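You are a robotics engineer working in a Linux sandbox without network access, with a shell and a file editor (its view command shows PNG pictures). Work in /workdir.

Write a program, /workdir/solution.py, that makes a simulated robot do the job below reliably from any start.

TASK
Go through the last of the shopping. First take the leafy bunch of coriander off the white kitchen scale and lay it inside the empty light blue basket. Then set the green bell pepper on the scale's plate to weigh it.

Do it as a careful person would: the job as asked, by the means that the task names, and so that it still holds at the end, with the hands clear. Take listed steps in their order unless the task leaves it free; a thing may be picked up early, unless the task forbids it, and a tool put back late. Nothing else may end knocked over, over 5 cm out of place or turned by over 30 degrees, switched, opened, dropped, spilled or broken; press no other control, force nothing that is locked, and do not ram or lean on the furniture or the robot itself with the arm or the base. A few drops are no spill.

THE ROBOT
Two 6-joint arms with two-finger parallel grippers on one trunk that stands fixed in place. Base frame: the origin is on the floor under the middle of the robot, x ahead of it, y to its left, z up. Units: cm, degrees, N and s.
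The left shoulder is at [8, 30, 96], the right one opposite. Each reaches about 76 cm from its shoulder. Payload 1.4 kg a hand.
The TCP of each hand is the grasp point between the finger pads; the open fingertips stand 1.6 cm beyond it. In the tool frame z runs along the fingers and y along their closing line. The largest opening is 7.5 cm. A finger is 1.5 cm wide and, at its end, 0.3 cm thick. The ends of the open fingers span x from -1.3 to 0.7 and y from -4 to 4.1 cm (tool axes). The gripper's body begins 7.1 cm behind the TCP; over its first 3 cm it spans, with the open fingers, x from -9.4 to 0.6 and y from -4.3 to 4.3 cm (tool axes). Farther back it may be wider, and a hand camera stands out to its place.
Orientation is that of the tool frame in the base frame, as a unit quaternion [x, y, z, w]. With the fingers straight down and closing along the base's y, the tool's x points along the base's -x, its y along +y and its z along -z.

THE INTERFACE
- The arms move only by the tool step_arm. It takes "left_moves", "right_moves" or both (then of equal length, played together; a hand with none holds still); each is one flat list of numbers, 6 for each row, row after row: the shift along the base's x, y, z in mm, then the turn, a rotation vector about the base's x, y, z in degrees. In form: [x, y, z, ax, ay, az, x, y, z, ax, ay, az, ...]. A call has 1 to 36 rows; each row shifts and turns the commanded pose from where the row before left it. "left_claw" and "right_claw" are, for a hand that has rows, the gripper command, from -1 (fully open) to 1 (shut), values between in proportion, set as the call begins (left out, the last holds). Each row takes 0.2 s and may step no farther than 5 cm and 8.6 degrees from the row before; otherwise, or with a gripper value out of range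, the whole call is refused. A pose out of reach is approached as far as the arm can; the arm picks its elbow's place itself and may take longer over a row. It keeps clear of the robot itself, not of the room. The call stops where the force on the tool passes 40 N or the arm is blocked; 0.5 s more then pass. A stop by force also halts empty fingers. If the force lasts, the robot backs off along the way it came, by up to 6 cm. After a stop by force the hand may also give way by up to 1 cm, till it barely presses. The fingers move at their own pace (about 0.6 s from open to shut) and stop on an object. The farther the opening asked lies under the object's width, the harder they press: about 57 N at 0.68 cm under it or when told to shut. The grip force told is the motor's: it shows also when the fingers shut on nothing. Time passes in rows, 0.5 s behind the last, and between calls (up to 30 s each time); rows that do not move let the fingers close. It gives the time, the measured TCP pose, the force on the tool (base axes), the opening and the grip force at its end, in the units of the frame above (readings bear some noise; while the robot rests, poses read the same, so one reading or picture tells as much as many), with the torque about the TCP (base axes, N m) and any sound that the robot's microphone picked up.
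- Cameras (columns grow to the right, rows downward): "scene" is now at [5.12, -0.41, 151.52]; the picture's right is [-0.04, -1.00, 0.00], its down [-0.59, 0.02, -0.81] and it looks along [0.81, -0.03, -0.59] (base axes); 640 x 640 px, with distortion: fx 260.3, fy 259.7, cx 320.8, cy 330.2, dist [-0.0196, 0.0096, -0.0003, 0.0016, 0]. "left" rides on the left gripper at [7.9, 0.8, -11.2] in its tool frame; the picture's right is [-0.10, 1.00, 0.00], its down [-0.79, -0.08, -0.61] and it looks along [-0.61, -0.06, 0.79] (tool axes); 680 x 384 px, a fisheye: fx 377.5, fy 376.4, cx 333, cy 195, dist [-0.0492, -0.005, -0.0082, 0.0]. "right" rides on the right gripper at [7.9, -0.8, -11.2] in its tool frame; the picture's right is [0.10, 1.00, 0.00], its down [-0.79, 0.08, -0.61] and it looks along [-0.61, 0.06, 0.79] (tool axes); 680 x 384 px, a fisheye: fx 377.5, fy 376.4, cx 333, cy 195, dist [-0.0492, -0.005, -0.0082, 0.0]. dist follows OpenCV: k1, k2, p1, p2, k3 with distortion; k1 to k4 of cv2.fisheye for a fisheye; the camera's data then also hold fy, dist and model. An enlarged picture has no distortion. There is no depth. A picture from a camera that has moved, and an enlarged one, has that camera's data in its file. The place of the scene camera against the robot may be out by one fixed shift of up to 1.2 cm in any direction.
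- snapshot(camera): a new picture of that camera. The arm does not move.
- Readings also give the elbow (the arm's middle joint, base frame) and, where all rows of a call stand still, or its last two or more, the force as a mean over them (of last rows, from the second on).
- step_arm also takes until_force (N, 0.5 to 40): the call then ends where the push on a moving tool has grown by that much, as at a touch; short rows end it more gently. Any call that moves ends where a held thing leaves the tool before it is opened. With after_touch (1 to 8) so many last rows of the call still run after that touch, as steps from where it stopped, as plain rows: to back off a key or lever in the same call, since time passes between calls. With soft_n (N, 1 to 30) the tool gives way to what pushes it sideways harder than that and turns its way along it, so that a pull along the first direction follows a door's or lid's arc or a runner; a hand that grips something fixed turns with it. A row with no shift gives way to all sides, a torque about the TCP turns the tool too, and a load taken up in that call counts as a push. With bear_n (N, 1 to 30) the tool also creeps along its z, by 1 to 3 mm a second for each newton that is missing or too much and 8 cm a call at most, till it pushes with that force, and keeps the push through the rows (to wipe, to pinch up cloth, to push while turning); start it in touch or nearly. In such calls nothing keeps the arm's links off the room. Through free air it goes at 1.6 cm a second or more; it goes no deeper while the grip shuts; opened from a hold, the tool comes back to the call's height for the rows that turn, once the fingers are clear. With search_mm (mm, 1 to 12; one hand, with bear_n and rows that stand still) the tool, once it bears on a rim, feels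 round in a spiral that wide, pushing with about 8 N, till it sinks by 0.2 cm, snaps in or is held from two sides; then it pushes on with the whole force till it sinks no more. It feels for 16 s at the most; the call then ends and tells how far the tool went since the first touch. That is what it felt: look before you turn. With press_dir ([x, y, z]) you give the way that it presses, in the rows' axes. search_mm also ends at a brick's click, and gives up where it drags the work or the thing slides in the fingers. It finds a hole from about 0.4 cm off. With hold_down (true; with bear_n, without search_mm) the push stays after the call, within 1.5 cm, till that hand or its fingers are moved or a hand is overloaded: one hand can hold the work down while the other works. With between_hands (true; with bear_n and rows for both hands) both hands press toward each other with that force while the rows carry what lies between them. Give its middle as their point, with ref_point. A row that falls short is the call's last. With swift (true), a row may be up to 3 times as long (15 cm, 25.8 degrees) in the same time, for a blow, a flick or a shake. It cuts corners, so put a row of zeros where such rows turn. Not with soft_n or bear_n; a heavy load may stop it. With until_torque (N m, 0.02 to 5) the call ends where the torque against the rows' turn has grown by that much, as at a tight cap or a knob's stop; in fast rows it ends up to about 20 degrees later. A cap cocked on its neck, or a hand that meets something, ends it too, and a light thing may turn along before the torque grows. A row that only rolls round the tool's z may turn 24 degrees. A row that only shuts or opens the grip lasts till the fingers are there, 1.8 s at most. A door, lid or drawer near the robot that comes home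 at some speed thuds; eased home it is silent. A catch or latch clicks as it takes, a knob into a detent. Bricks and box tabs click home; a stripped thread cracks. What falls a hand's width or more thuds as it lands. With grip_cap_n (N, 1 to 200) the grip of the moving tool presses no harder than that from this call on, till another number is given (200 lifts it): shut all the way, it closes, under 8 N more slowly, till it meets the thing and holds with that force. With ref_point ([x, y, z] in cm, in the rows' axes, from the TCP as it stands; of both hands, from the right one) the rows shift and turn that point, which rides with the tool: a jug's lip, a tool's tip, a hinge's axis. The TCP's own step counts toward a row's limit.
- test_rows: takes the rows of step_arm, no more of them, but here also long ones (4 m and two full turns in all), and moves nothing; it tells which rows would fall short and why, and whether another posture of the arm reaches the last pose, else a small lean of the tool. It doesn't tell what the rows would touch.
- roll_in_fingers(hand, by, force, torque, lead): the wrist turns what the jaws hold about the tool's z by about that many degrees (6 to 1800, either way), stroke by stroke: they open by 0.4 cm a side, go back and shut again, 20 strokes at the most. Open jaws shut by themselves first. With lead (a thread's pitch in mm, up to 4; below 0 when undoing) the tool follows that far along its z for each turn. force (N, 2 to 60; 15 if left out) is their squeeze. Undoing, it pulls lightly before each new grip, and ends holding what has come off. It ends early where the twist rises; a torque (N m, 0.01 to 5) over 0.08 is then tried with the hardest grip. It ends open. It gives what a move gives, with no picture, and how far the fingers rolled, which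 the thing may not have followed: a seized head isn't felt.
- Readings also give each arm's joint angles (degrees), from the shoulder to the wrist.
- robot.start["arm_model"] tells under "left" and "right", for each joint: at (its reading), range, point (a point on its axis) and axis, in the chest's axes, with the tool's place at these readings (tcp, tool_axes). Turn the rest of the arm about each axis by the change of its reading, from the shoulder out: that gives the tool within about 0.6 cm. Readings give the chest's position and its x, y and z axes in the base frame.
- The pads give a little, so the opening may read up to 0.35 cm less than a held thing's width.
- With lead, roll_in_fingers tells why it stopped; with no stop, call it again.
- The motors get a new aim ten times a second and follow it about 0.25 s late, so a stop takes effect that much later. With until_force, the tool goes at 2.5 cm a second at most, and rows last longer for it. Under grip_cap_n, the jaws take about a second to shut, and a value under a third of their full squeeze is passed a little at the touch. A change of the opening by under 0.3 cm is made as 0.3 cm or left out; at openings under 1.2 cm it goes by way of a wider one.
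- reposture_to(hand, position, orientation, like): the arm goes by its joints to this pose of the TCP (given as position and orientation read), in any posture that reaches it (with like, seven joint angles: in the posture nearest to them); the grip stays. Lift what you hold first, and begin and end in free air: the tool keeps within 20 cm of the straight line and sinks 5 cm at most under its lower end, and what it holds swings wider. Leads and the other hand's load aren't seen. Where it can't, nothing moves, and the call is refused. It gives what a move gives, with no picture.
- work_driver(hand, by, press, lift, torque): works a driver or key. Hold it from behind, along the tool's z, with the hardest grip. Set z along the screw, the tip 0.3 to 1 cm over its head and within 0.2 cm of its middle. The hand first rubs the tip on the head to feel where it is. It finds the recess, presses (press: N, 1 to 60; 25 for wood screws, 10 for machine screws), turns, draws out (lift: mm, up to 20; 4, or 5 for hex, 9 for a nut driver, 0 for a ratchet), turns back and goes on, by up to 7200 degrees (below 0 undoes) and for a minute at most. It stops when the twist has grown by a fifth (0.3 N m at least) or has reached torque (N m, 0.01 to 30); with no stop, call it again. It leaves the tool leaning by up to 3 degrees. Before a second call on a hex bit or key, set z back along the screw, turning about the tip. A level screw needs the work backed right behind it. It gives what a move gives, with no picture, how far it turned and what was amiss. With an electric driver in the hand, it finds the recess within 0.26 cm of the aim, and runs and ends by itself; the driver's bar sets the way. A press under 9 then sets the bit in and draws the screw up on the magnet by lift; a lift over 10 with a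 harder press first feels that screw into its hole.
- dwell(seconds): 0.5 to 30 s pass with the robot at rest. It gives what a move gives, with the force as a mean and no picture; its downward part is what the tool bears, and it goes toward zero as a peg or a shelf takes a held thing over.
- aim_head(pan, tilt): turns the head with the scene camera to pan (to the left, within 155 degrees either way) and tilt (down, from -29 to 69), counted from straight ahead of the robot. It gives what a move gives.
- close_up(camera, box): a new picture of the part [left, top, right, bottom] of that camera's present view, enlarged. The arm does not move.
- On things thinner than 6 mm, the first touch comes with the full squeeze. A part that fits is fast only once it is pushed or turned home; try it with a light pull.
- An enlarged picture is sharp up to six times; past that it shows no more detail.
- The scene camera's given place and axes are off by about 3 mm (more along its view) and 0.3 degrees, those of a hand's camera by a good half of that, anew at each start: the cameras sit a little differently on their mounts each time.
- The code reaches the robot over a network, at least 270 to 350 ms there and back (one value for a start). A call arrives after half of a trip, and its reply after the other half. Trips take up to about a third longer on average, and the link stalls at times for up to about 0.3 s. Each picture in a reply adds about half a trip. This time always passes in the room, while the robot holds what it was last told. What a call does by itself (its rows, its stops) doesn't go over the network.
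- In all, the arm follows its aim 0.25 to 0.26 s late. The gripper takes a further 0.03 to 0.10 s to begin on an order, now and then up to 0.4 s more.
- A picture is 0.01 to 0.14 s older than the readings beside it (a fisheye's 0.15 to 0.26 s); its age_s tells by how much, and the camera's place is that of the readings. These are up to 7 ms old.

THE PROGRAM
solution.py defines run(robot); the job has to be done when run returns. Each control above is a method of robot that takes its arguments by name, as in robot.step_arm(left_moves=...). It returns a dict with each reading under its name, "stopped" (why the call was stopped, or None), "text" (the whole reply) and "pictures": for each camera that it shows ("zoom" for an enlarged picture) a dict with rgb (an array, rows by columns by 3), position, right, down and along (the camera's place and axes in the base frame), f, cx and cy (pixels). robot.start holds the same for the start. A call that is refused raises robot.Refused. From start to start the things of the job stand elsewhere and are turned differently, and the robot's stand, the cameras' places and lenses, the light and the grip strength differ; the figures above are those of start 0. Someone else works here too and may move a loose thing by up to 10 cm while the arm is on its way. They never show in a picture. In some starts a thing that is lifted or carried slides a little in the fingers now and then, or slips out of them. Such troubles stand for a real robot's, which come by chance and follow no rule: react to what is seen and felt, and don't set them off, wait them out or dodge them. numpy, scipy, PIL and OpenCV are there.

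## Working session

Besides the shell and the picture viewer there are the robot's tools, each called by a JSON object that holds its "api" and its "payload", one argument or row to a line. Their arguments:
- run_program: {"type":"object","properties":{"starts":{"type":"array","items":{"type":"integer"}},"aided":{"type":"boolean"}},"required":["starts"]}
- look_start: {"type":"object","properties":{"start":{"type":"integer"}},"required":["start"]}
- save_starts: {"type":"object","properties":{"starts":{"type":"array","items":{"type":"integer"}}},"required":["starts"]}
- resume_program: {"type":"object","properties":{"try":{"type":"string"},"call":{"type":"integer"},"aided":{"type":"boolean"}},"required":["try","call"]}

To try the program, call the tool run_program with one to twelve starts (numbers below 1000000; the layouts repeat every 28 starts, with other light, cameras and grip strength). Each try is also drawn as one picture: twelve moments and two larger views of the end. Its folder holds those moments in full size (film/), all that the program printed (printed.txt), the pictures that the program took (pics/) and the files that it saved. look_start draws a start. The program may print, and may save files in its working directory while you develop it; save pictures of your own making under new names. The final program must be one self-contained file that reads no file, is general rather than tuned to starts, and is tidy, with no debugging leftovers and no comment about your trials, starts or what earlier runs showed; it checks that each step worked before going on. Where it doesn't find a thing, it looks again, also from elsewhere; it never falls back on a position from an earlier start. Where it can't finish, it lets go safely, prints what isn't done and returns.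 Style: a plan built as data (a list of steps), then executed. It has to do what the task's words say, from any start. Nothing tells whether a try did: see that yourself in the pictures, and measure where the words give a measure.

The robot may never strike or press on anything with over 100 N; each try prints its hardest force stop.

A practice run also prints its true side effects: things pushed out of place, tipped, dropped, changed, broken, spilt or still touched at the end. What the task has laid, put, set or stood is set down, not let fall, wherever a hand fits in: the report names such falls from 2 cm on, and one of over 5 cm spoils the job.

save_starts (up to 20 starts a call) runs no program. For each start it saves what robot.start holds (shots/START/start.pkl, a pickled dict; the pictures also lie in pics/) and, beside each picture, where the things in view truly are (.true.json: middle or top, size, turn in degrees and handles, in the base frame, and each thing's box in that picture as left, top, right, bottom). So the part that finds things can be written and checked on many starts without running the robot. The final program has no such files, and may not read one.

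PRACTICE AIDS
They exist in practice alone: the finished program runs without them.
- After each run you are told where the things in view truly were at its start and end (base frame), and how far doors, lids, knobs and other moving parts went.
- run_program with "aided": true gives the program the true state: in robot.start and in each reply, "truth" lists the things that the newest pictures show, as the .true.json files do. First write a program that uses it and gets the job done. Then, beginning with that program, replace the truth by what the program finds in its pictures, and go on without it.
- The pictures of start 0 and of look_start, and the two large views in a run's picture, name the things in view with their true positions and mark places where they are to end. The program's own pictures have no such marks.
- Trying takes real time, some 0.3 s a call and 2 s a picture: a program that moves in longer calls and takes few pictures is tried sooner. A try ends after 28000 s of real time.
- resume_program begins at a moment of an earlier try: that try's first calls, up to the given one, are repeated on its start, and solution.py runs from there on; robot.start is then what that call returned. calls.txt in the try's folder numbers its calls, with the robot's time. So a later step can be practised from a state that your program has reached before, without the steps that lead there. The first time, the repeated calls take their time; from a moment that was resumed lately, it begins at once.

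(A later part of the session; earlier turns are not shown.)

{"api": "run_program", "payload": {
  "starts": [4,5,10,14,16,23],
  "aided": true
}}

```text
start 4: the program ran to its end; ended at 177 s after 92 calls; force stops 0; side effects: none; picture: runs/008_start4/film.png
truly, at the start (base frame, cm): coriander bunch middle [55.0, -7.1, 89.5], turned -90.0 degrees; green pepper middle [58.4, 16.9, 88.6], turned 33.0 degrees; kitchen scale pan top [54.8, -9.6, 87.8], turned -90.0 degrees; kitchen scale tare button middle [44.4, -15.1, 87.9], slid to -0.0 (shut 0.0, open 0.2); blue basket middle [51.1, -41.8, 92.5], turned 68.0 degrees; top left unit drawer middle [58.8, 33.5, 73.5], slid to 0.0 (shut 0.0, open 47.5); right basket handle middle [55.0, -32.2, 98.6], turned to -0.0 degrees (shut 0.0, open 100.0); left basket handle middle [47.2, -51.4, 98.6], turned to -0.0 degrees (shut 0.0, open 100.0); kitchen scale middle [53.0, -9.6, 86.9], turned -90.0 degrees; second left unit drawer middle [58.8, 33.5, 60.1], slid to 0.0 (shut 0.0, open 47.5); measuring jug middle [53.0, 62.0, 93.2], turned 110.0 degrees; left middle cupboard door middle [38.9, -16.7, 48.5], turned to 0.0 degrees (shut 0.0, open 108.0); freezer box lid middle [76.7, 54.0, 92.7], turned to -0.0 degrees (shut 0.0, open 105.0); freezer box middle [77.0, 54.0, 88.1], turned -87.0 degrees
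truly, at the end (base frame, cm): coriander bunch middle [53.5, -41.4, 88.1], turned -116.0 degrees; green pepper middle [55.4, -7.6, 90.4], turned -30.0 degrees; kitchen scale pan top [54.8, -9.6, 87.8], turned -90.0 degrees; left basket handle middle [47.2, -51.3, 98.6], turned to -0.0 degrees (shut 0.0, open 100.0); blue basket middle [51.1, -41.7, 92.5], turned 68.0 degrees; right basket handle middle [54.9, -32.0, 98.6], turned to -0.0 degrees (shut 0.0, open 100.0)
truly, parts that move: kitchen scale tare button slides from 0 (shut) to 2 (open) mm: -0 at the start, -0 to -0 on the way, -0 at the end; top left unit drawer slides from 0 (shut) to 475 (open) mm: 0 at the start, 0 to 0 on the way, 0 at the end; right basket handle turns from 0 (shut) to 100 (open) degrees: -0 at the start, -0 to -0 on the way, -0 at the end; left basket handle turns from 0 (shut) to 100 (open) degrees: -0 at the start, -0 to -0 on the way, -0 at the end; second left unit drawer slides from 0 (shut) to 475 (open) mm: 0 at the start, 0 to 0 on the way, 0 at the end; left middle cupboard door turns from 0 (shut) to 108 (open) degrees: 0 at the start, 0 to 0 on the way, 0 at the end; freezer box lid turns from 0 (shut) to 105 (open) degrees: -0 at the start, -0 to -0 on the way, -0 at the end; ceramic hot plate heat dial turns from 210 (shut) to 0 (open) degrees: 210 at the start, 210 to 210 on the way, 210 at the end
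Done: raise the hands out of the head camera's way.
Done: lay the coriander in the basket.
Done: set the pepper on the scale's plate.

start 5: the program crashed; ended at 143 s after 59 calls; force stops 0; side effects: none; picture: runs/008_start5/film.png
truly, at the start (base frame, cm): coriander bunch middle [56.1, 0.5, 89.5], turned -90.0 degrees; green pepper middle [77.6, 16.8, 88.6], turned -157.0 degrees; kitchen scale pan top [55.9, -2.0, 87.8], turned -90.0 degrees; blue basket middle [55.6, -27.3, 92.5], turned -96.0 degrees; kitchen scale tare button middle [45.5, -7.5, 87.9], slid to -0.0 (shut 0.0, open 0.2); right basket handle middle [54.6, -37.6, 98.6], turned to -0.0 degrees (shut 0.0, open 100.0); top left unit drawer middle [63.8, 33.5, 73.5], slid to 0.0 (shut 0.0, open 47.5); left basket handle middle [56.6, -17.0, 98.6], turned to -0.0 degrees (shut 0.0, open 100.0); kitchen scale middle [54.1, -2.0, 86.9], turned -90.0 degrees; measuring jug middle [58.0, 62.0, 93.2], turned 110.0 degrees; second left unit drawer middle [63.8, 33.5, 60.1], slid to 0.0 (shut 0.0, open 47.5); left middle cupboard door middle [43.9, -16.7, 48.5], turned to 0.0 degrees (shut 0.0, open 108.0)
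truly, at the end (base frame, cm): coriander bunch middle [57.1, -27.6, 88.1], turned -107.0 degrees; blue basket top [55.6, -27.3, 86.4], turned -96.0 degrees; green pepper middle [77.6, 16.8, 88.6], turned -157.0 degrees; kitchen scale pan top [55.9, -2.0, 87.8], turned -90.0 degrees; right basket handle middle [54.6, -37.6, 98.6], turned to -0.0 degrees (shut 0.0, open 100.0); measuring jug middle [58.0, 62.0, 93.2], turned 110.0 degrees
truly, parts that move: kitchen scale tare button slides from 0 (shut) to 2 (open) mm: -0 at the start, -0 to -0 on the way, -0 at the end; right basket handle turns from 0 (shut) to 100 (open) degrees: -0 at the start, -0 to -0 on the way, -0 at the end; top left unit drawer slides from 0 (shut) to 475 (open) mm: 0 at the start, 0 to 0 on the way, 0 at the end; left basket handle turns from 0 (shut) to 100 (open) degrees: -0 at the start, -0 to -0 on the way, -0 at the end; second left unit drawer slides from 0 (shut) to 475 (open) mm: 0 at the start, 0 to 0 on the way, 0 at the end; left middle cupboard door turns from 0 (shut) to 108 (open) degrees: 0 at the start, 0 to 0 on the way, 0 at the end
Done: raise the hands out of the head camera's way.
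Trying again: the coriander is not where it was.
Traceback (most recent call last):
  File "solution.py", line 4, in run
    dev.run(robot)
    ~~~~~~~^^^^^^^
  File "/workdir/dev.py", line 66, in run
    C.run(Proxy(robot))
    ~~~~~^^^^^^^^^^^^^^
  File "/workdir/core.py", line 1079, in run
    action(job, *arguments)
    ~~~~~~^^^^^^^^^^^^^^^^^
  File "/workdir/core.py", line 1049, in bring
    self.room = self.eyes.survey(kind)
                ~~~~~~~~~~~~~~~~^^^^^^
  File "/workdir/dev.py", line 36, in g
    t0=time.time();r=f(*a,**k);after(r,time.time()-t0,*a,**k);return r
                     ~^^^^^^^^
  File "/workdir/core.py", line 900, in survey
    room.note(self.spot_basket(point))
              ~~~~~~~~~~~~~~~~^^^^^^^
  File "/workdir/dev.py", line 36, in g
    t0=time.time();r=f(*a,**k);after(r,time.time()-t0,*a,**k);return r
                               ~~~~~^^^^^^^^^^^^^^^^^^^^^^^^^
  File "/workdir/dev.py", line 39, in <lambda>
    hook(Eyes,'spot_basket',lambda r,dt,*a:log('basket',show(r)))
                                                        ~~~~^^^
  File "/workdir/dev.py", line 29, in show
    s='%s %s %.0f'%(th.kind.name,th.centre,th.yaw);t=true(th.kind)
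                                                     ~~~~^^^^^^^^^
  File "/workdir/dev.py", line 26, in true
    return t and Thing(kind,np.array(t['centre'],float),t['yaw']+(90 if kind is SCALE else 0))
                                     ~^^^^^^^^^^
KeyError: 'centre'

start 10: the program crashed; ended at 22 s after 10 calls; force stops 0; side effects: none; picture: runs/008_start10/film.png
truly, at the start (base frame, cm): coriander bunch middle [50.0, 29.3, 89.5], turned -90.0 degrees; blue basket top [49.5, -10.0, 86.4], turned 33.0 degrees; green pepper middle [71.0, 45.2, 88.6], turned 107.0 degrees; kitchen scale pan top [49.8, 26.8, 87.8], turned -90.0 degrees; kitchen scale tare button middle [39.4, 21.3, 87.9], slid to -0.0 (shut 0.0, open 0.2); left basket handle middle [40.8, -15.7, 98.6], turned to -0.0 degrees (shut 0.0, open 100.0); kitchen scale middle [48.0, 26.8, 86.9], turned -90.0 degrees; blue basket middle [49.5, -10.0, 92.5], turned 33.0 degrees; green bean middle [67.7, -41.7, 94.5], turned -103.0 degrees; top left unit drawer middle [53.8, 43.5, 73.5], slid to 0.0 (shut 0.0, open 47.5); green bean middle [72.0, -37.4, 91.9], turned -132.0 degrees; right basket handle middle [58.2, -4.3, 98.6], turned to -0.0 degrees (shut 0.0, open 100.0); green bean middle [69.7, -45.2, 93.9], turned -37.0 degrees; green bean middle [72.3, -37.9, 93.7], turned -132.0 degrees; green bean middle [72.7, -36.4, 93.4], turned -138.0 degrees; green bean middle [73.2, -34.7, 93.3], turned -158.0 degrees
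truly, at the end (base frame, cm): coriander bunch middle [50.0, 29.3, 89.5], turned -90.0 degrees; blue basket top [49.5, -10.0, 86.4], turned 33.0 degrees; green pepper middle [71.0, 45.2, 88.6], turned 107.0 degrees; kitchen scale pan top [49.8, 26.8, 87.8], turned -90.0 degrees; measuring jug middle [48.0, 72.0, 93.2], turned 110.0 degrees; left basket handle middle [40.8, -15.7, 98.6], turned to -0.0 degrees (shut 0.0, open 100.0); kitchen scale tare button middle [39.4, 21.3, 87.9], slid to -0.0 (shut 0.0, open 0.2)
truly, parts that move: kitchen scale tare button slides from 0 (shut) to 2 (open) mm: -0 at the start, -0 to -0 on the way, -0 at the end; left basket handle turns from 0 (shut) to 100 (open) degrees: -0 at the start, -0 to -0 on the way, -0 at the end; top left unit drawer slides from 0 (shut) to 475 (open) mm: 0 at the start, 0 to 0 on the way, 0 at the end; right basket handle turns from 0 (shut) to 100 (open) degrees: -0 at the start, -0 to -0 on the way, -0 at the end
Done: raise the hands out of the head camera's way.
Traceback (most recent call last):
  File "solution.py", line 4, in run
    dev.run(robot)
    ~~~~~~~^^^^^^^
  File "/workdir/dev.py", line 66, in run
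    C.run(Proxy(robot))
    ~~~~~^^^^^^^^^^^^^^
  File "/workdir/core.py", line 1079, in run
    action(job, *arguments)
    ~~~~~~^^^^^^^^^^^^^^^^^
  File "/workdir/core.py", line 1049, in bring
    self.room = self.eyes.survey(kind)
                ~~~~~~~~~~~~~~~~^^^^^^
  File "/workdir/dev.py", line 36, in g
    t0=time.time();r=f(*a,**k);after(r,time.time()-t0,*a,**k);return r
                     ~^^^^^^^^
  File "/workdir/core.py", line 900, in survey
    room.note(self.spot_basket(point))
              ~~~~~~~~~~~~~~~~^^^^^^^
  File "/workdir/dev.py", line 36, in g
    t0=time.time();r=f(*a,**k);after(r,time.time()-t0,*a,**k);return r
                               ~~~~~^^^^^^^^^^^^^^^^^^^^^^^^^
  File "/workdir/dev.py", line 39, in <lambda>
    hook(Eyes,'spot_basket',lambda r,dt,*a:log('basket',show(r)))
                                                        ~~~~^^^
  File "/workdir/dev.py", line 29, in show
    s='%s %s %.0f'%(th.kind.name,th.centre,th.yaw);t=true(th.kind)
                                                     ~~~~^^^^^^^^^
  File "/workdir/dev.py", line 26, in true
    return t and Thing(kind,np.array(t['centre'],float),t['yaw']+(90 if kind is SCALE else 0))
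                                     ~^^^^^^^^^^
KeyError: 'centre'

start 14: the program ran to its end; ended at 192 s after 96 calls; force stops 0; side effects: none; picture: runs/008_start14/film.png
truly, at the start (base frame, cm): coriander bunch middle [50.0, -6.7, 89.5], turned -90.0 degrees; green pepper middle [63.9, 20.7, 88.6], turned -57.0 degrees; kitchen scale pan top [49.8, -9.2, 87.8], turned -90.0 degrees; kitchen scale tare button middle [39.4, -14.7, 87.9], slid to -0.0 (shut 0.0, open 0.2); right basket handle middle [46.0, -36.0, 98.6], turned to -0.0 degrees (shut 0.0, open 100.0); kitchen scale middle [48.0, -9.2, 86.9], turned -90.0 degrees; top left unit drawer middle [53.8, 43.5, 73.5], slid to 0.0 (shut 0.0, open 47.5); blue basket middle [47.3, -46.3, 92.5], turned 97.0 degrees; second left unit drawer middle [53.8, 43.5, 60.1], slid to 0.0 (shut 0.0, open 47.5); left basket handle middle [48.6, -56.6, 98.6], turned to -0.0 degrees (shut 0.0, open 100.0); green bean middle [67.7, -39.7, 93.5], turned -107.0 degrees; green bean middle [67.7, -41.7, 94.5], turned -103.0 degrees; green bean middle [68.2, -42.7, 93.3], turned -99.0 degrees; measuring jug middle [48.0, 72.0, 93.2], turned 110.0 degrees; green bean middle [72.0, -37.4, 91.9], turned -132.0 degrees; left middle cupboard door middle [33.9, -6.7, 48.5], turned to 0.0 degrees (shut 0.0, open 108.0)
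truly, at the end (base frame, cm): coriander bunch middle [48.8, -45.1, 88.1], turned 97.0 degrees; blue basket top [47.3, -46.3, 86.4], turned 97.0 degrees; green pepper middle [51.9, -7.3, 90.4], turned -74.0 degrees; kitchen scale pan top [49.8, -9.2, 87.8], turned -90.0 degrees; left basket handle middle [48.6, -56.6, 98.6], turned to -0.0 degrees (shut 0.0, open 100.0); right basket handle middle [46.0, -36.0, 98.6], turned to -0.0 degrees (shut 0.0, open 100.0); blue basket middle [47.3, -46.3, 92.5], turned 97.0 degrees; measuring jug middle [48.0, 72.0, 93.2], turned 110.0 degrees
truly, parts that move: kitchen scale tare button slides from 0 (shut) to 2 (open) mm: -0 at the start, -0 to -0 on the way, -0 at the end; right basket handle turns from 0 (shut) to 100 (open) degrees: -0 at the start, -0 to -0 on the way, -0 at the end; top left unit drawer slides from 0 (shut) to 475 (open) mm: 0 at the start, 0 to 0 on the way, 0 at the end; second left unit drawer slides from 0 (shut) to 475 (open) mm: 0 at the start, 0 to 0 on the way, 0 at the end; left basket handle turns from 0 (shut) to 100 (open) degrees: -0 at the start, -0 to -0 on the way, -0 at the end; left middle cupboard door turns from 0 (shut) to 108 (open) degrees: 0 at the start, 0 to 0 on the way, 0 at the end; freezer box lid turns from 0 (shut) to 105 (open) degrees: -0 at the start, -0 to -0 on the way, -0 at the end; ceramic hot plate heat dial turns from 210 (shut) to 0 (open) degrees: 210 at the start, 210 to 210 on the way, 210 at the end
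Done: raise the hands out of the head camera's way.
Done: lay the coriander in the basket.
Done: set the pepper on the scale's plate.

start 16: the program ran to its end; ended at 222 s after 124 calls; force stops 0; side effects: none; picture: runs/008_start16/film.png
truly, at the start (base frame, cm): coriander bunch middle [50.0, -0.7, 89.5], turned -90.0 degrees; green pepper middle [59.3, 28.7, 88.6], turned -178.0 degrees; kitchen scale pan top [49.8, -3.2, 87.8], turned -90.0 degrees; kitchen scale tare button middle [39.4, -8.7, 87.9], slid to -0.0 (shut 0.0, open 0.2); kitchen scale middle [48.0, -3.2, 86.9], turned -90.0 degrees; blue basket middle [45.1, -37.7, 92.5], turned -7.0 degrees; top left unit drawer middle [53.8, 38.5, 73.5], slid to 0.0 (shut 0.0, open 47.5); right basket handle middle [55.4, -39.1, 98.6], turned to -0.0 degrees (shut 0.0, open 100.0); left basket handle middle [34.8, -36.3, 98.6], turned to -0.0 degrees (shut 0.0, open 100.0); green bean middle [67.7, -44.7, 93.5], turned -107.0 degrees; green bean middle [73.2, -39.7, 93.3], turned -158.0 degrees; second left unit drawer middle [53.8, 38.5, 60.1], slid to 0.0 (shut 0.0, open 47.5); green bean middle [72.0, -42.4, 91.9], turned -132.0 degrees; green bean middle [72.7, -41.4, 93.4], turned -138.0 degrees; green bean middle [72.3, -42.9, 93.7], turned -132.0 degrees; green bean middle [67.7, -46.7, 94.5], turned -103.0 degrees
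truly, at the end (base frame, cm): coriander bunch middle [44.4, -36.6, 88.1], turned -3.0 degrees; blue basket top [45.1, -37.7, 86.4], turned -8.0 degrees; green pepper middle [50.4, -2.7, 90.4], turned 143.0 degrees; kitchen scale pan top [49.8, -3.2, 87.8], turned -90.0 degrees; left basket handle middle [34.8, -36.3, 98.6], turned to -0.0 degrees (shut 0.0, open 100.0); blue basket middle [45.1, -37.7, 92.5], turned -8.0 degrees; right basket handle middle [55.4, -39.1, 98.6], turned to -0.0 degrees (shut 0.0, open 100.0)
truly, parts that move: kitchen scale tare button slides from 0 (shut) to 2 (open) mm: -0 at the start, -0 to -0 on the way, -0 at the end; top left unit drawer slides from 0 (shut) to 475 (open) mm: 0 at the start, 0 to 0 on the way, 0 at the end; right basket handle turns from 0 (shut) to 100 (open) degrees: -0 at the start, -0 to -0 on the way, -0 at the end; left basket handle turns from 0 (shut) to 100 (open) degrees: -0 at the start, -0 to -0 on the way, -0 at the end; second left unit drawer slides from 0 (shut) to 475 (open) mm: 0 at the start, 0 to 0 on the way, 0 at the end; freezer box lid turns from 0 (shut) to 105 (open) degrees: -0 at the start, -0 to -0 on the way, -0 at the end; ceramic hot plate heat dial turns from 210 (shut) to 0 (open) degrees: 210 at the start, 210 to 210 on the way, 210 at the end; third left unit drawer slides from 0 (shut) to 475 (open) mm: 0 at the start, 0 to 0 on the way, 0 at the end
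Done: raise the hands out of the head camera's way.
Done: lay the coriander in the basket.
Done: set the pepper on the scale's plate.

start 23: the program ran to its end; ended at 516 s after 248 calls; force stops 0; side effects: none; picture: runs/008_start23/film.png
truly, at the start (base frame, cm): coriander bunch middle [55.0, -1.7, 89.5], turned -90.0 degrees; blue basket top [46.6, -25.0, 86.4], turned 180.0 degrees; green pepper middle [59.1, 23.0, 88.6], turned 177.0 degrees; kitchen scale pan top [54.8, -4.2, 87.8], turned -90.0 degrees; blue basket middle [46.6, -25.0, 92.5], turned 180.0 degrees; right basket handle middle [36.2, -24.9, 98.6], turned to -0.0 degrees (shut 0.0, open 100.0); top left unit drawer middle [58.8, 38.5, 73.5], slid to 0.0 (shut 0.0, open 47.5); left basket handle middle [57.0, -25.1, 98.6], turned to -0.0 degrees (shut 0.0, open 100.0); kitchen scale tare button middle [44.4, -9.7, 87.9], slid to -0.0 (shut 0.0, open 0.2); green bean middle [72.7, -44.7, 93.5], turned -107.0 degrees; second left unit drawer middle [58.8, 38.5, 60.1], slid to 0.0 (shut 0.0, open 47.5); green bean middle [72.7, -46.7, 94.5], turned -103.0 degrees; green bean middle [73.2, -47.7, 93.3], turned -99.0 degrees; kitchen scale middle [53.0, -4.2, 86.9], turned -90.0 degrees; green bean middle [74.7, -50.2, 93.9], turned -37.0 degrees; measuring jug middle [53.0, 67.0, 93.2], turned 110.0 degrees
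truly, at the end (base frame, cm): coriander bunch middle [44.3, -26.0, 88.1], turned -164.0 degrees; blue basket top [45.4, -26.0, 86.4], turned 174.0 degrees; green pepper middle [57.3, 0.8, 90.5], turned 142.0 degrees; kitchen scale pan top [54.8, -4.2, 87.8], turned -90.0 degrees; right basket handle middle [35.0, -25.0, 98.6], turned to -0.0 degrees (shut 0.0, open 100.0); measuring jug middle [53.0, 67.0, 93.2], turned 110.0 degrees; blue basket middle [45.4, -26.0, 92.5], turned 174.0 degrees
truly, parts that move: right basket handle turns from 0 (shut) to 100 (open) degrees: -0 at the start, -0 to -0 on the way, -0 at the end; top left unit drawer slides from 0 (shut) to 475 (open) mm: 0 at the start, 0 to 0 on the way, 0 at the end; left basket handle turns from 0 (shut) to 100 (open) degrees: -0 at the start, -0 to -0 on the way, -0 at the end; kitchen scale tare button slides from 0 (shut) to 2 (open) mm: -0 at the start, -0 to -0 on the way, -0 at the end; second left unit drawer slides from 0 (shut) to 475 (open) mm: 0 at the start, 0 to 0 on the way, 0 at the end; freezer box lid turns from 0 (shut) to 105 (open) degrees: -0 at the start, -0 to -0 on the way, -0 at the end; ceramic hot plate heat dial turns from 210 (shut) to 0 (open) degrees: 210 at the start, 210 to 210 on the way, 210 at the end; third left unit drawer slides from 0 (shut) to 475 (open) mm: 0 at the start, 0 to 0 on the way, 0 at the end
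Done: raise the hands out of the head camera's way.
Trying again: the coriander is not where it was.
Trying again: the coriander is not where it was.
Trying again: the coriander is not where it was.
Done: lay the coriander in the basket.
Trying again: the pepper is not where it was.
Trying again: the pepper is not where it was.
Trying again: the pepper is not where it was.
Trying again: the pepper is not where it was.
Trying again: the pepper is not where it was.
Stopped: too many attempts. Not done: set the pepper on the scale's plate.
```

```bash
cd /workdir; ls; wc -l src/*.py dev.py; cat src/a_head.py src/b_arm.py src/c_things.py
```

```text
__pycache__
build.py
chk_lift.py
core.py
dev.py
feas.py
feas2.py
feas3.py
fitpep.py
grid.py
kin0.py
layouts.py
lib0.py
mont.py
ovl.py
pics
rect.py
runs
shots
solution.py
src
start0
summ.py
t2.py
tpep.py
tplan.py
tsee.py
view
   57 src/a_head.py
   98 src/b_arm.py
  120 src/c_things.py
  285 src/d_plan.py
  207 src/e_see.py
  162 src/f_robot.py
  154 src/g_job.py
   66 dev.py
 1149 total
"""Lay the coriander from the kitchen scale in the light blue basket, then set the pepper on the scale.

The head camera finds the things by colour and known shape, a search over arm postures picks a
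grip that suits both the pick and the place, and the hand's camera guides the last centimetres.
Units are cm, degrees and N in the base frame; a pose is a pair (position, rotation matrix).
"""
from dataclasses import dataclass, replace

import cv2
import numpy as np
from scipy.optimize import least_squares, minimize
from scipy.spatial.transform import Rotation

X, Y, Z = np.eye(3)


class Setback(Exception):
    """An attempt went wrong in a way that a fresh look and another attempt may mend."""


def turn(axis, degrees):
    """Rotation matrices about one unit axis, for one angle or an array of angles."""
    k = np.cross(np.eye(3), axis)
    a = np.radians(degrees)[..., None, None]
    return np.eye(3) + np.sin(a) * k + (1 - np.cos(a)) * (k @ k)


def apply(rotation, vector):
    return (rotation @ np.asarray(vector, float)[..., None])[..., 0]


def spread(pose, points):
    """Points given in the frame of a pose (or of many poses), in the base frame."""
    return pose[0][..., None, :] + points @ np.swapaxes(pose[1], -1, -2)


def over(value, limit):
    return np.maximum(value - limit, 0)


def length(vector):
    return np.sqrt((vector * vector).sum(-1))


def unit(vector):
    return vector / length(vector)[..., None]


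def wrapped(degrees, period=360):
    return (degrees + period / 2) % period - period / 2


def resample(values, along, at):
    """Rows of values, which lie at the distances along, interpolated at other distances."""
    return np.stack([np.interp(at, along, column) for column in values.T], -1)


# ---------------------------------------------------------------- the robot's arms

HANDS = {"left": 1, "right": -1}
UPPER_ARM, FOREARM, FOREARM_KINK, WRIST = 26.4, 25.22, 13.76, 7.4
WRIST_TO_TCP = np.array([4.4, 0, 16.63])
OPEN = 7.5
DOWN = turn(Y, 180)
# A posture is (swing, shoulder, elbow, wrist pitch, wrist yaw, roll).
LOWEST = np.array([-100, -40, 22, -80, -70, -113])
HIGHEST = np.array([100, 95, 155, 85, 70, 113])

# Balls (x, y, z, radius) that cover a finger, from its inner face out, and the rest of the hand.
FINGER = np.array([
    [0.25, 0.2, 1.35, 0.25], [-0.85, 0.2, 1.35, 0.25], [0.2, 0.45, 0, 0.5], [-1.9, 0.45, 0, 0.5],
    [-0.1, 0.8, -2, 0.85], [-3.4, 0.8, -2, 0.8], [-0.5, 1.2, -4, 1.2], [-3, 1.2, -4, 1.2],
    [-5.6, 1.1, -4.2, 1.1], [-0.6, 2.2, -6.3, 1.3], [-3.2, 2.2, -6.3, 1.3], [-5.8, 2.2, -6.4, 1.3],
    [-8.3, 2.3, -6.5, 1.3]])
PALM = np.array([[x, y, -8.2, 1.3] for x in (-8.3, -4.4, -0.5) for y in (-3.2, 0, 3.2)])
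HOUSING = np.array([
    [-4.4, 0, -11.5, 3.1], [-4.4, 0, -14.5, 3.1], [-4.4, 0, -17.5, 3.5], [-8, 1, -10.8, 1.7],
    [-8, -1, -10.8, 1.7], [0, 0, -12.5, 0.7], [1.8, 0, -12.4, 0.7], [3.6, 0, -12.4, 0.8], [5.4, 0, -12.3, 0.8],
    [8.6, 0.8, -12.2, 1.6], [8.6, -0.8, -12.2, 1.6]])
TIPS = slice(0, 8)
IN_SIGHT = slice(0, 2 * len(FINGER) + len(PALM))


def arm_root(hand):
    return np.array([6.0, 30.0 * HANDS[hand], 96.0])


def arm_frame(hand, posture):
    """The tool's pose and the joints (shoulder, elbow, wrist, wrist motor) for postures."""
    swing, shoulder, elbow, pitch, yaw, roll = np.moveaxis(np.asarray(posture, float), -1, 0)
    plane = turn(Z, swing)
    wrist = plane @ turn(Y, shoulder + elbow + pitch - 180)
    joints = [arm_root(hand) + 2 * plane[..., 0]]
    joints.append(joints[-1] + UPPER_ARM * (plane @ turn(Y, shoulder))[..., 2])
    joints.append(joints[-1] + FOREARM * (plane @ turn(Y, shoulder + elbow - FOREARM_KINK))[..., 2])
    centre = joints[-1] - WRIST * wrist[..., 2]
    rotation = wrist @ turn(X, yaw) @ DOWN @ turn(Z, roll)
    return (centre + rotation @ WRIST_TO_TCP, rotation), joints + [centre + 4.5 * wrist[..., 0]]


def pose_of(hand, posture):
    return arm_frame(hand, posture)[0]


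def posture_of(hand, pose):
    """The posture for tool poses, and how many cm the arm could still stretch (below 0: out of reach)."""
    position, rotation = pose
    centre = position - rotation @ WRIST_TO_TCP - arm_root(hand)
    swing = np.degrees(np.arctan2(centre[..., 1], centre[..., 0]))
    tool = turn(Z, -swing) @ rotation
    tilt = np.arctan2(tool[..., 0, 2], -tool[..., 2, 2])
    yaw = np.arcsin(np.clip(tool[..., 1, 2], -1, 1))
    unrolled = np.stack([-np.cos(tilt), 0 * tilt, -np.sin(tilt)], -1)
    roll = np.arctan2(-(unrolled * tool[..., 1]).sum(-1), (unrolled * tool[..., 0]).sum(-1))
    out = length(centre[..., :2]) - 2 - WRIST * np.sin(tilt)
    up = centre[..., 2] + WRIST * np.cos(tilt)
    span = np.hypot(out, up)
    bend = np.arccos(np.clip((span ** 2 - UPPER_ARM ** 2 - FOREARM ** 2) / (2 * UPPER_ARM * FOREARM), -1, 1))
    shoulder = np.arctan2(out, up) - np.arctan2(FOREARM * np.sin(bend), UPPER_ARM + FOREARM * np.cos(bend))
    elbow = bend + np.radians(FOREARM_KINK)
    angles = np.degrees(np.stack([shoulder, elbow, np.pi - tilt - shoulder - elbow, yaw, roll], -1))
    return np.concatenate([swing[..., None], angles], -1), UPPER_ARM + FOREARM - span


def beyond_limits(posture, spare=0.0):
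    return over(posture, HIGHEST - spare) + over(-posture, -LOWEST - spare)


def nearest_posture(hand, pose):
    """The posture that reaches the pose's position with the tool leaning outward no more than it must."""
    position, rotation = pose
    outward = (position - arm_root(hand)) * [1, 1, 0]
    leans = np.arange(0, 70, 0.5)
    postures, slack = posture_of(hand, (position, turn(np.cross(outward, Z) / length(outward), leans) @ rotation))
    cost = beyond_limits(postures).sum(-1) + 10 * over(0, slack) + 0.01 * leans
    return np.clip(postures[np.argmin(cost)], LOWEST, HIGHEST)


def hand_balls(gap):
    """Balls that cover a hand, in the tool frame, the fingertips first."""
    finger = FINGER + [0, gap / 2, 0, 0]
    fingers = np.stack([finger, finger * [1, -1, 1, 1]], 1).reshape(-1, 4)
    return np.vstack([fingers, PALM, HOUSING])


def arm_balls(hand, posture, gap):
    """Centres and radii of balls that cover the hand and its arm."""
    pose, (shoulder, elbow, wrist, motor) = arm_frame(hand, posture)
    balls = hand_balls(gap)
    links = ([motor] + [wrist + (elbow - wrist) * k / 5 for k in range(6)]
             + [elbow + (shoulder - elbow) * k / 4 for k in range(1, 5)])
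    radii = np.r_[balls[:, 3], 3.8, 5, np.full(len(links) - 2, 4.5)]
    return np.concatenate([spread(pose, balls[:, :3]), np.stack(links, -2)], -2), radii


# ---------------------------------------------------------------- the things

COUNTER = 86.0
PLATE = COUNTER + 1.8
BASKET_FLOOR = COUNTER + 0.4
BASKET_DEPTH = 13.0
BASKET_HALF = np.array([10.8, 6.9])
SCALE_HALF = np.array([11.0, 8.5])
PLATE_MIDDLE = np.array([1.8, 0, 1.8])
TARE_BUTTON = np.array([-8.6, -5.5, 1.8])


def rings(*sections):
    """Points on circles round the x axis, each given as (x, radius)."""
    a = np.linspace(0, 2 * np.pi, 16, endpoint=False)
    return np.vstack([np.c_[np.full(len(a), x), r * np.cos(a), r * np.sin(a)] for x, r in sections])


def rounded_rectangle(half_length, half_width, radius, z):
    a = np.radians(np.arange(7.5, 360, 15))
    corners = np.sign(np.c_[np.cos(a), np.sin(a)]) * [half_length - radius, half_width - radius]
    return np.c_[corners + radius * np.c_[np.cos(a), np.sin(a)], np.full(len(a), z)]


@dataclass(eq=False)
class Kind:
    """What a thing looks like, in its own frame: x runs along it, toward the roots or the stalk."""
    name: str
    outline: np.ndarray = None     # points whose hull is its coloured part
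    balls: np.ndarray = None       # balls (x, y, z, radius) that cover it
    height: float = 0.0            # of its frame over what it lies on
    width: float = 0.0             # between the fingers
    hold: tuple = (0.0, 0.0)       # the stretch along it that may be gripped
    squeeze: float = 0.0


CORIANDER = Kind(
    "coriander", rings((-9.7, 0.9), (-8.8, 2.1), (-5.5, 2.6), (-1.5, 2.5), (1.3, 1.9), (2.2, 1.1)),
    np.array([[-7.9, 0, 0, 1.8], [-5, 0, 0, 1.8], [-2, 0, 0, 1.8], [1, 0, 0, 1.5], [3.5, 0, 0, 1.2],
              [6, 0, 0, 1.3], [8.4, 0, 0, 1.3]]),
    height=1.8, width=4.0, hold=(-7.0, 7.0), squeeze=15)
PEPPER = Kind(
    "pepper",
    rings((-4.2, 1.3), (-3.85, 1.75), (-0.9, 2.6), (1, 2.7), (2.2, 2.45), (3.15, 1.8), (4.6, 0.1)) @ turn(Y, 10.5),
    np.array([[-2.2, 0, 0, 2.3], [-0.4, 0, 0, 2.6], [1.3, 0, 0, 2.6]]),
    height=2.6, width=5.4, hold=(-0.6, 0.8), squeeze=20)
BASKET = Kind(
    "basket", np.vstack([rounded_rectangle(14.7, 10.4, 5, z) for z in (12.1, 13)]
                        + [rounded_rectangle(11.2, 7.3, 1.7, 0.2)]))
SCALE = Kind("scale", np.vstack([rounded_rectangle(*SCALE_HALF, 2, z) for z in (0, 1.8)]))


@dataclass(eq=False)
class Thing:
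    kind: Kind
    centre: np.ndarray
    yaw: float

    @property
    def pose(self):
        return self.centre, turn(Z, self.yaw)

    def local(self, points):
        return (points - self.centre) @ self.pose[1]

    def point(self, local):
        return self.centre + apply(self.pose[1], local)

    def balls(self):
        return spread(self.pose, self.kind.balls[:, :3]), self.kind.balls[:, 3]

    def distance(self, points):
        """From points to the thing's surface."""
        p = self.local(points)
        if self.kind is BASKET:
            rise = np.clip(p[..., 2] / BASKET_DEPTH, 0, 1)
            side = rectangle_distance(p, 10.95 + 2 * rise, 7.05 + 1.9 * rise, 1.8 + 1.3 * rise)
            wall = np.hypot(side, over(p[..., 2], BASKET_DEPTH - 0.2)) - 0.2
            rim = np.hypot(side - 1.3, p[..., 2] - BASKET_DEPTH + 0.6) - 0.7
            return np.minimum(wall, rim)
        if self.kind is SCALE:
            return length(p - TARE_BUTTON) - 1.5
        ends = self.kind.balls[[0, -1], 0]
        p[..., 0] -= np.clip(p[..., 0], *ends)
        return length(p) - self.kind.balls[:, 3].max()


def rectangle_distance(points, half_length, half_width, radius=0.0):
    """Signed distance in x and y to a rounded rectangle, below 0 inside."""
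    u, v = np.abs(points[..., 0]) - half_length + radius, np.abs(points[..., 1]) - half_width + radius
    return np.hypot(over(u, 0), over(v, 0)) + np.minimum(np.maximum(u, v), 0) - radius


class Room:
    """What is known of the counter and the things on it."""

    def __init__(self):
        self.things = {}

    def note(self, thing):
        if thing is not None:
            self.things[thing.kind] = thing

    def ground(self, points):
        """Height of what lies under points: the counter, the scale or the basket's floor."""
        level = np.full(points.shape[:-1], COUNTER)
        if SCALE in self.things:
            outside = rectangle_distance(self.things[SCALE].local(points), *SCALE_HALF)
            level = np.maximum(level, PLATE - over(outside, 0.5))
        if BASKET in self.things:
            outside = rectangle_distance(self.things[BASKET].local(points), *BASKET_HALF)
            level = np.maximum(level, BASKET_FLOOR - over(outside, 0))
        return level

    def clearance(self, points, but=None):
        """From points to the nearest thing that must not be touched."""
        gaps = [thing.distance(points) for kind, thing in self.things.items() if kind is not but]
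        return np.min(gaps + [np.full(points.shape[:-1], 50.0)], 0)
```

```bash
cd /workdir; cat src/d_plan.py
```

```text
# ---------------------------------------------------------------- choosing grips and ways

LET_GO = 1.6     # by how much the fingers open to let go
TRAVEL_HEIGHT = COUNTER + 22


def search(cost, ranges, count=3000, step=0.12):
    """The least cost within the ranges and its values: random tries, of which ever fewer are improved on."""
    random = np.random.default_rng(0)
    low, high = np.array(ranges, float).T
    best = random.uniform(low, high, (count, len(low)))
    best_cost = cost(*best.T)
    for chains in (48, 24, 12, 6, 3, 1):
        keep = np.argsort(best_cost)[:chains]
        best, best_cost = best[keep], best_cost[keep]
        for _ in range(5):
            shape = (chains, count // 7 // chains + 1, len(low))
            moves = random.normal(size=shape) * (random.random(shape) < 3.5 / len(low))
            moves *= (high - low) * step * np.exp(0.7 * random.normal(size=shape[:2] + (1,)))
            moves[:, 0] = 0
            tries = np.clip(best[:, None] + moves, low, high)
            costs = cost(*tries.reshape(-1, len(low)).T).reshape(shape[:2])
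            best, best_cost = tries[np.arange(chains), costs.argmin(1)], costs.min(1)
        step *= 0.65
    return best_cost[0], best[0]


def posture_cost(room, hand, pose, gap, kind):
    """How ill the arm stands at tool poses: near its limits, or near things other than the one it handles."""
    posture, slack = posture_of(hand, pose)
    cost = ((beyond_limits(posture) ** 2).sum(-1) + (over(np.abs(posture[..., 5]), 103) / 8) ** 2
            + (over(posture[..., 3], 80) / 6) ** 2 + (posture[..., 4] / 50) ** 2
            + (over(1.5, slack) / 1.2) ** 2 + 60 * over(0.3, slack))
    centres, radii = arm_balls(hand, posture, gap)
    clear = (room.clearance(centres, but=kind) - radii).min(-1)
    above = (centres[..., 2] - room.ground(centres) - radii)[..., TIPS.stop:].min(-1)
    nearest = np.minimum(clear, above + 0.5)
    return cost + over(2.8, nearest) ** 2 + 20 * over(1, nearest) + (over(5, clear) / 3) ** 2


def opening_for(kind):
    return min(kind.width + 2.8, OPEN)


def tip_height(room, pose, gap):
    """How high the lower fingertip is over what lies under it."""
    tips = hand_balls(gap)[TIPS]
    centres = spread(pose, tips[:, :3])
    return (centres[..., 2] - tips[:, 3] - room.ground(centres)).min(-1)


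def pick_pose(room, thing, facing, skew, lean, bank, along):
    """The tool's pose to grip a thing, and the thing's pose in the tool frame once the fingers have shut.

    The tool faces either end, is skewed about the vertical, leans along the thing and banks round it.
    """
    kind = thing.kind
    held = turn(Z, facing) @ turn(X, bank) @ turn(Y, lean) @ DOWN
    rotation = turn(Z, thing.yaw + skew) @ held
    along = np.asarray(along)[..., None]
    core = thing.centre + along * thing.pose[1][..., 0]
    inward = -rotation[..., 2]
    lacking = 0.35 - tip_height(room, (core, rotation), opening_for(kind))
    back = np.maximum(lacking / np.maximum(inward[..., 2], 0.2), -0.3)
    position = core + back[..., None] * inward
    in_tool = np.swapaxes(held, -1, -2)
    return (position, rotation), (back[..., None] * Z - along * in_tool[..., 0], in_tool), back


def grip_cost(skew, lean, bank, along):
    return (skew / 15) ** 2 + (lean / 35) ** 2 + (bank / 20) ** 2 + (along / 5) ** 2


def pick_cost(room, hand, thing, facing, skew, lean, bank, along):
    pose, grip, back = pick_pose(room, thing, facing, skew, lean, bank, along)
    cost = (posture_cost(room, hand, pose, opening_for(thing.kind), thing.kind)
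            + grip_cost(skew, lean, bank, along) + (over(back, 0.4) / 0.4) ** 2)
    return cost, pose, grip


def place_pose(room, kind, grip, spot, yaw, bank, slope):
    """The tool's pose to lay a gripped thing on a spot, the thing's balls there and the height it is let go at."""
    lying = turn(Z, yaw) @ turn(Y, slope) @ turn(X, bank)
    rotation = lying @ np.swapaxes(grip[1], -1, -2)
    position = spot - apply(rotation, grip[0])
    balls = spread((spot, lying), kind.balls[:, :3])
    rest = (room.ground(balls) + kind.balls[:, 3] - balls[..., 2]).max(-1)
    rise = np.maximum(rest, 0.2 - tip_height(room, (position, rotation), kind.width + LET_GO))
    fall = spot[..., 2] + rise - room.ground(spot) - kind.height
    lift = rise[..., None] * Z
    return (position + lift, rotation), balls + lift[..., None, :], fall


def place_cost(room, hand, kind, grip, spot, yaw, bank, slope):
    pose, balls, fall = place_pose(room, kind, grip, spot, yaw, bank, slope)
    clear = (room.clearance(balls, but=kind) - kind.balls[:, 3]).min(-1)
    rolls = 60 if kind is CORIANDER else 10
    cost = (posture_cost(room, hand, pose, kind.width + LET_GO, kind) + (fall / 0.8) ** 2 + 10 * over(fall, 1.6)
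            + (bank / rolls) ** 2 + (slope / 10) ** 2 + (over(1.2, clear) / 0.5) ** 2)
    return cost, pose


def in_basket(room, kind, u, v, w):
    """A site gives a spot, a yaw and their cost for u, v and w between -1 and 1."""
    basket = room.things[BASKET]
    spot, yaw = np.stack([3 * u, 4 * v, 0 * u], -1), 180 * (w > 0) + 70 * (np.abs(w) - 0.5)
    outside = rectangle_distance(spread((spot, turn(Z, yaw)), kind.balls[:, :3]), *BASKET_HALF) + kind.balls[:, 3]
    return basket.point(spot), basket.yaw + yaw, 0.5 * (u ** 2 + v ** 2) + 15 * over(outside, 0).max(-1)


def on_plate(room, kind, u, v, w):
    spot = room.things[SCALE].point(PLATE_MIDDLE + np.stack([2 * u, 2 * v, 0 * u], -1))
    return spot, 200 * w, 4 * (u ** 2 + v ** 2)


def on_counter(room, kind, u, v, w):
    """Any level, free place round the scale that is no nearer to the counter's edge than the scale is."""
    scale = room.things[SCALE].centre
    spot = scale + np.stack([6 + 14 * u, 34 * v, 0 * u], -1)
    pose = spot, turn(Z, 200 * w)
    feet = spread(pose, np.array([[x, y, 0] for x in kind.balls[:, 0] if abs(x) < 6 for y in (-3, 3)]))
    clear = room.clearance(spread(pose, kind.balls[:, :3] + [0, 0, 3]), but=kind).min(-1)
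    return spot, 200 * w, (10 * np.ptp(room.ground(feet), axis=-1) + (over(7, clear) / 2) ** 2
                           + 5 * over(scale[0] - SCALE_HALF[0], feet[..., 0].min(-1)))


def stopover(u0, v0, w0):
    """The site round one chosen place on the counter."""
    def site(room, kind, u, v, w):
        spot, yaw, cost = on_counter(room, kind, u, v, w)
        return spot, yaw, cost + (10 * (u - u0)) ** 2 + (24 * (v - v0)) ** 2 + (33 * (w - w0)) ** 2
    return site


def grip_ranges(kind):
    return [(-30, 30), (-65, 65), (-45, 45), kind.hold]


LAY_RANGES = [(-1, 1), (-1, 1), (-1, 1), (-60, 60), (-20, 20)]


def lay_cost(room, hand, kind, grip, site, u, v, w, bank, slope):
    spot, yaw, site_cost = site(room, kind, u, v, w)
    spot[..., 2] = room.ground(spot) + kind.height
    cost, pose = place_cost(room, hand, kind, grip, spot, yaw, bank, slope)
    return cost + site_cost, pose, Thing(kind, spot, yaw)


def leg_cost(room, hand, thing, site, facing, *values):
    """The cost of one hand taking a thing and laying it on a site, and the thing as it then lies."""
    taking, _, grip = pick_cost(room, hand, thing, facing, *values[:4])
    laying, _, laid = lay_cost(room, hand, thing.kind, grip, site, *values[4:])
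    return taking + laying, laid


@dataclass(eq=False)
class Leg:
    """One hand's carrying of a thing to a site: four values for the grip and five for the laying."""
    cost: float
    hand: str
    kind: Kind
    site: object
    facing: float
    values: np.ndarray

    def grip_pose(self, room):
        return pick_pose(room, room.things[self.kind], self.facing, *self.values[:4])[0]

    def adjusted(self, room):
        """Nearly the same leg, suited to where the thing is now known to lie."""
        give = np.array([4, 4, 4, 0.5, 0.1, 0.05, 0.02, 5, 3])
        limits = np.array(grip_ranges(self.kind) + LAY_RANGES).T
        ranges = np.clip([self.values - give, self.values + give], *limits).T
        thing = room.things[self.kind]
        cost, values = search(lambda *v: leg_cost(room, self.hand, thing, self.site, self.facing, *v)[0], ranges, 700, 0.3)
        return replace(self, cost=cost, values=values)


def last_grips(room, thing, site):
    """The two grips that suit a site best, wherever the thing is taken: (laying cost, hand, facing, lean, along)."""
    options = []
    for hand in HANDS:
        for facing in (0, 180):
            def cost(lean, along, *values):
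                grip = pick_pose(room, thing, facing, 0, lean, 0, along)[1]
                return lay_cost(room, hand, thing.kind, grip, site, *values)[0] + grip_cost(0, lean, 0, along)
            total, (lean, along, *_) = search(cost, [(-45, 45), thing.kind.hold] + LAY_RANGES)
            options.append((total, (total - grip_cost(0, lean, 0, along), hand, facing, lean, along)))
    return [grip for _, grip in sorted(options)[:2]]


def choose_leg(room, kind, site, detour):
    """The best next leg: straight to the site or, where that saves more than detour, by a stopover."""
    thing, ranges = room.things[kind], grip_ranges(kind) + LAY_RANGES
    legs = []
    for hand in HANDS:
        for facing in (0, 180):
            cost, values = search(lambda *v: leg_cost(room, hand, thing, site, facing, *v)[0], ranges)
            legs.append(Leg(cost, hand, kind, site, facing, values))
    if min(leg.cost for leg in legs) > detour + 2:
        for laying, second, turned, lean, along in last_grips(room, thing, site):
            for hand in HANDS:
                def cost(facing, *values):
                    first, laid = leg_cost(room, hand, thing, on_counter, 180 * np.round(facing), *values)
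                    return first + pick_cost(room, second, laid, turned, 0, lean, 0, along)[0] + laying + detour
                total, (facing, *values) = search(cost, [(0, 1)] + ranges, 5000)
                legs.append(Leg(total, hand, kind, stopover(*values[4:7]), 180 * round(facing), np.array(values)))
    return min(legs, key=lambda leg: leg.cost)


def backed_off(pose, distance):
    """A pose drawn back between the fingers' own line and straight up, square to their closing line."""
    position, rotation = pose
    up = unit(Z - rotation[2, 1] * rotation[:, 1])
    return position + distance * unit(up - rotation[:, 2]), rotation


def look_posture(room, leg):
    """A posture near the grip's from which the hand's camera sees all of the thing's green part."""
    thing, rotation = room.things[leg.kind], leg.grip_pose(room)[1]
    middle = thing.point(thing.kind.outline.mean(0))
    outward = unit((middle - arm_root(leg.hand)) * [1, 1, 0])

    def pose(lean, *shift):
        leaning = turn(np.cross(outward, Z), lean) @ rotation
        return middle - apply(leaning, np.stack(shift, -1) + [-3, 0, 10]), leaning

    def cost(lean, *shift):
        position, leaning = pose(lean, *shift)
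        low = tip_height(room, (position, leaning), OPEN)
        return (posture_cost(room, leg.hand, (position, leaning), OPEN, None) + (lean / 10) ** 2
                + (length(np.stack(shift, -1)) / 3) ** 2 + over(2 * thing.kind.height + 2, low) ** 2)

    return nearest_posture(leg.hand, pose(*search(cost, [(-30, 30), (-8, 3), (-8, 8), (-3, 8)], 700)[1]))


def way_clearance(room, hand, postures, gap, load):
    """For each ball of the arm and its load (balls in the tool frame): how far from things, how high over the ground."""
    centres, radii = arm_balls(hand, postures, gap)
    centres = np.concatenate([centres, spread(pose_of(hand, postures), load[:, :3])], -2)
    radii = np.r_[radii, load[:, 3]]
    return room.clearance(centres) - radii, centres[..., 2] - room.ground(centres) - radii


def plan_way(room, hand, start, goal, gap, load=np.zeros((0, 4))):
    """Postures from start to goal: a way over the top, pulled taut but pushed away from things.

    An empty hand keeps high, over things unknown too; a load keeps low. Returns the least clearance as well.
    """
    count, reach = 36, np.array([0.8, 0.8, 0.6, 0.4, 0.3, 0.25])
    headroom = 5 if len(load) else 16

    def crowding(postures):
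        clear, above = way_clearance(room, hand, postures, gap, load)
        return (0.02 * over(5.5, clear) ** 4 + 10 * over(2, clear) ** 2 + over(2, above) ** 2).sum(-1) \
            + 0.2 * over(headroom, above.min(-1)) ** 2 * 5 / headroom

    def cost(flat):
        inner = flat.reshape(-1, 6) / reach
        steps = np.diff(np.vstack([start, inner, goal]) * reach, axis=0)
        near = crowding(inner + 0.01 * np.vstack([np.zeros(6), np.diag(1 / reach)])[:, None])
        slope = (near[1:] - near[0]).T / 0.01 + 2 * stiffness * (steps[:-1] - steps[1:])
        return near[0].sum() + stiffness * (steps ** 2).sum(), slope.ravel()

    def even(way, n):
        along = np.r_[0, np.cumsum(length(np.diff(way, axis=0) * reach) + 1e-6)]
        return resample(way, along, np.linspace(0, along[-1], n)), along[-1]

    def raised(posture):
        position, rotation = pose_of(hand, posture)
        rises = np.linspace(0, over(TRAVEL_HEIGHT, position[2]), 5)
        return [nearest_posture(hand, (position + rise * Z, rotation)) for rise in rises]

    way = np.array([start, *raised(start), *raised(goal)[::-1], goal])
    bounds = np.tile(np.c_[LOWEST * reach, HIGHEST * reach], (count - 2, 1))
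    for _ in range(4):
        way, total = even(way, count)
        stiffness = 12 * count / max(total, 20)
        result = minimize(cost, (way[1:-1] * reach).ravel(), jac=True, method="L-BFGS-B", bounds=bounds,
                          options={"maxiter": 25})
        way[1:-1] = result.x.reshape(-1, 6) / reach
    way = even(way, 4 * count)[0]
    return way, way_clearance(room, hand, way, gap, load)[0].min()
```

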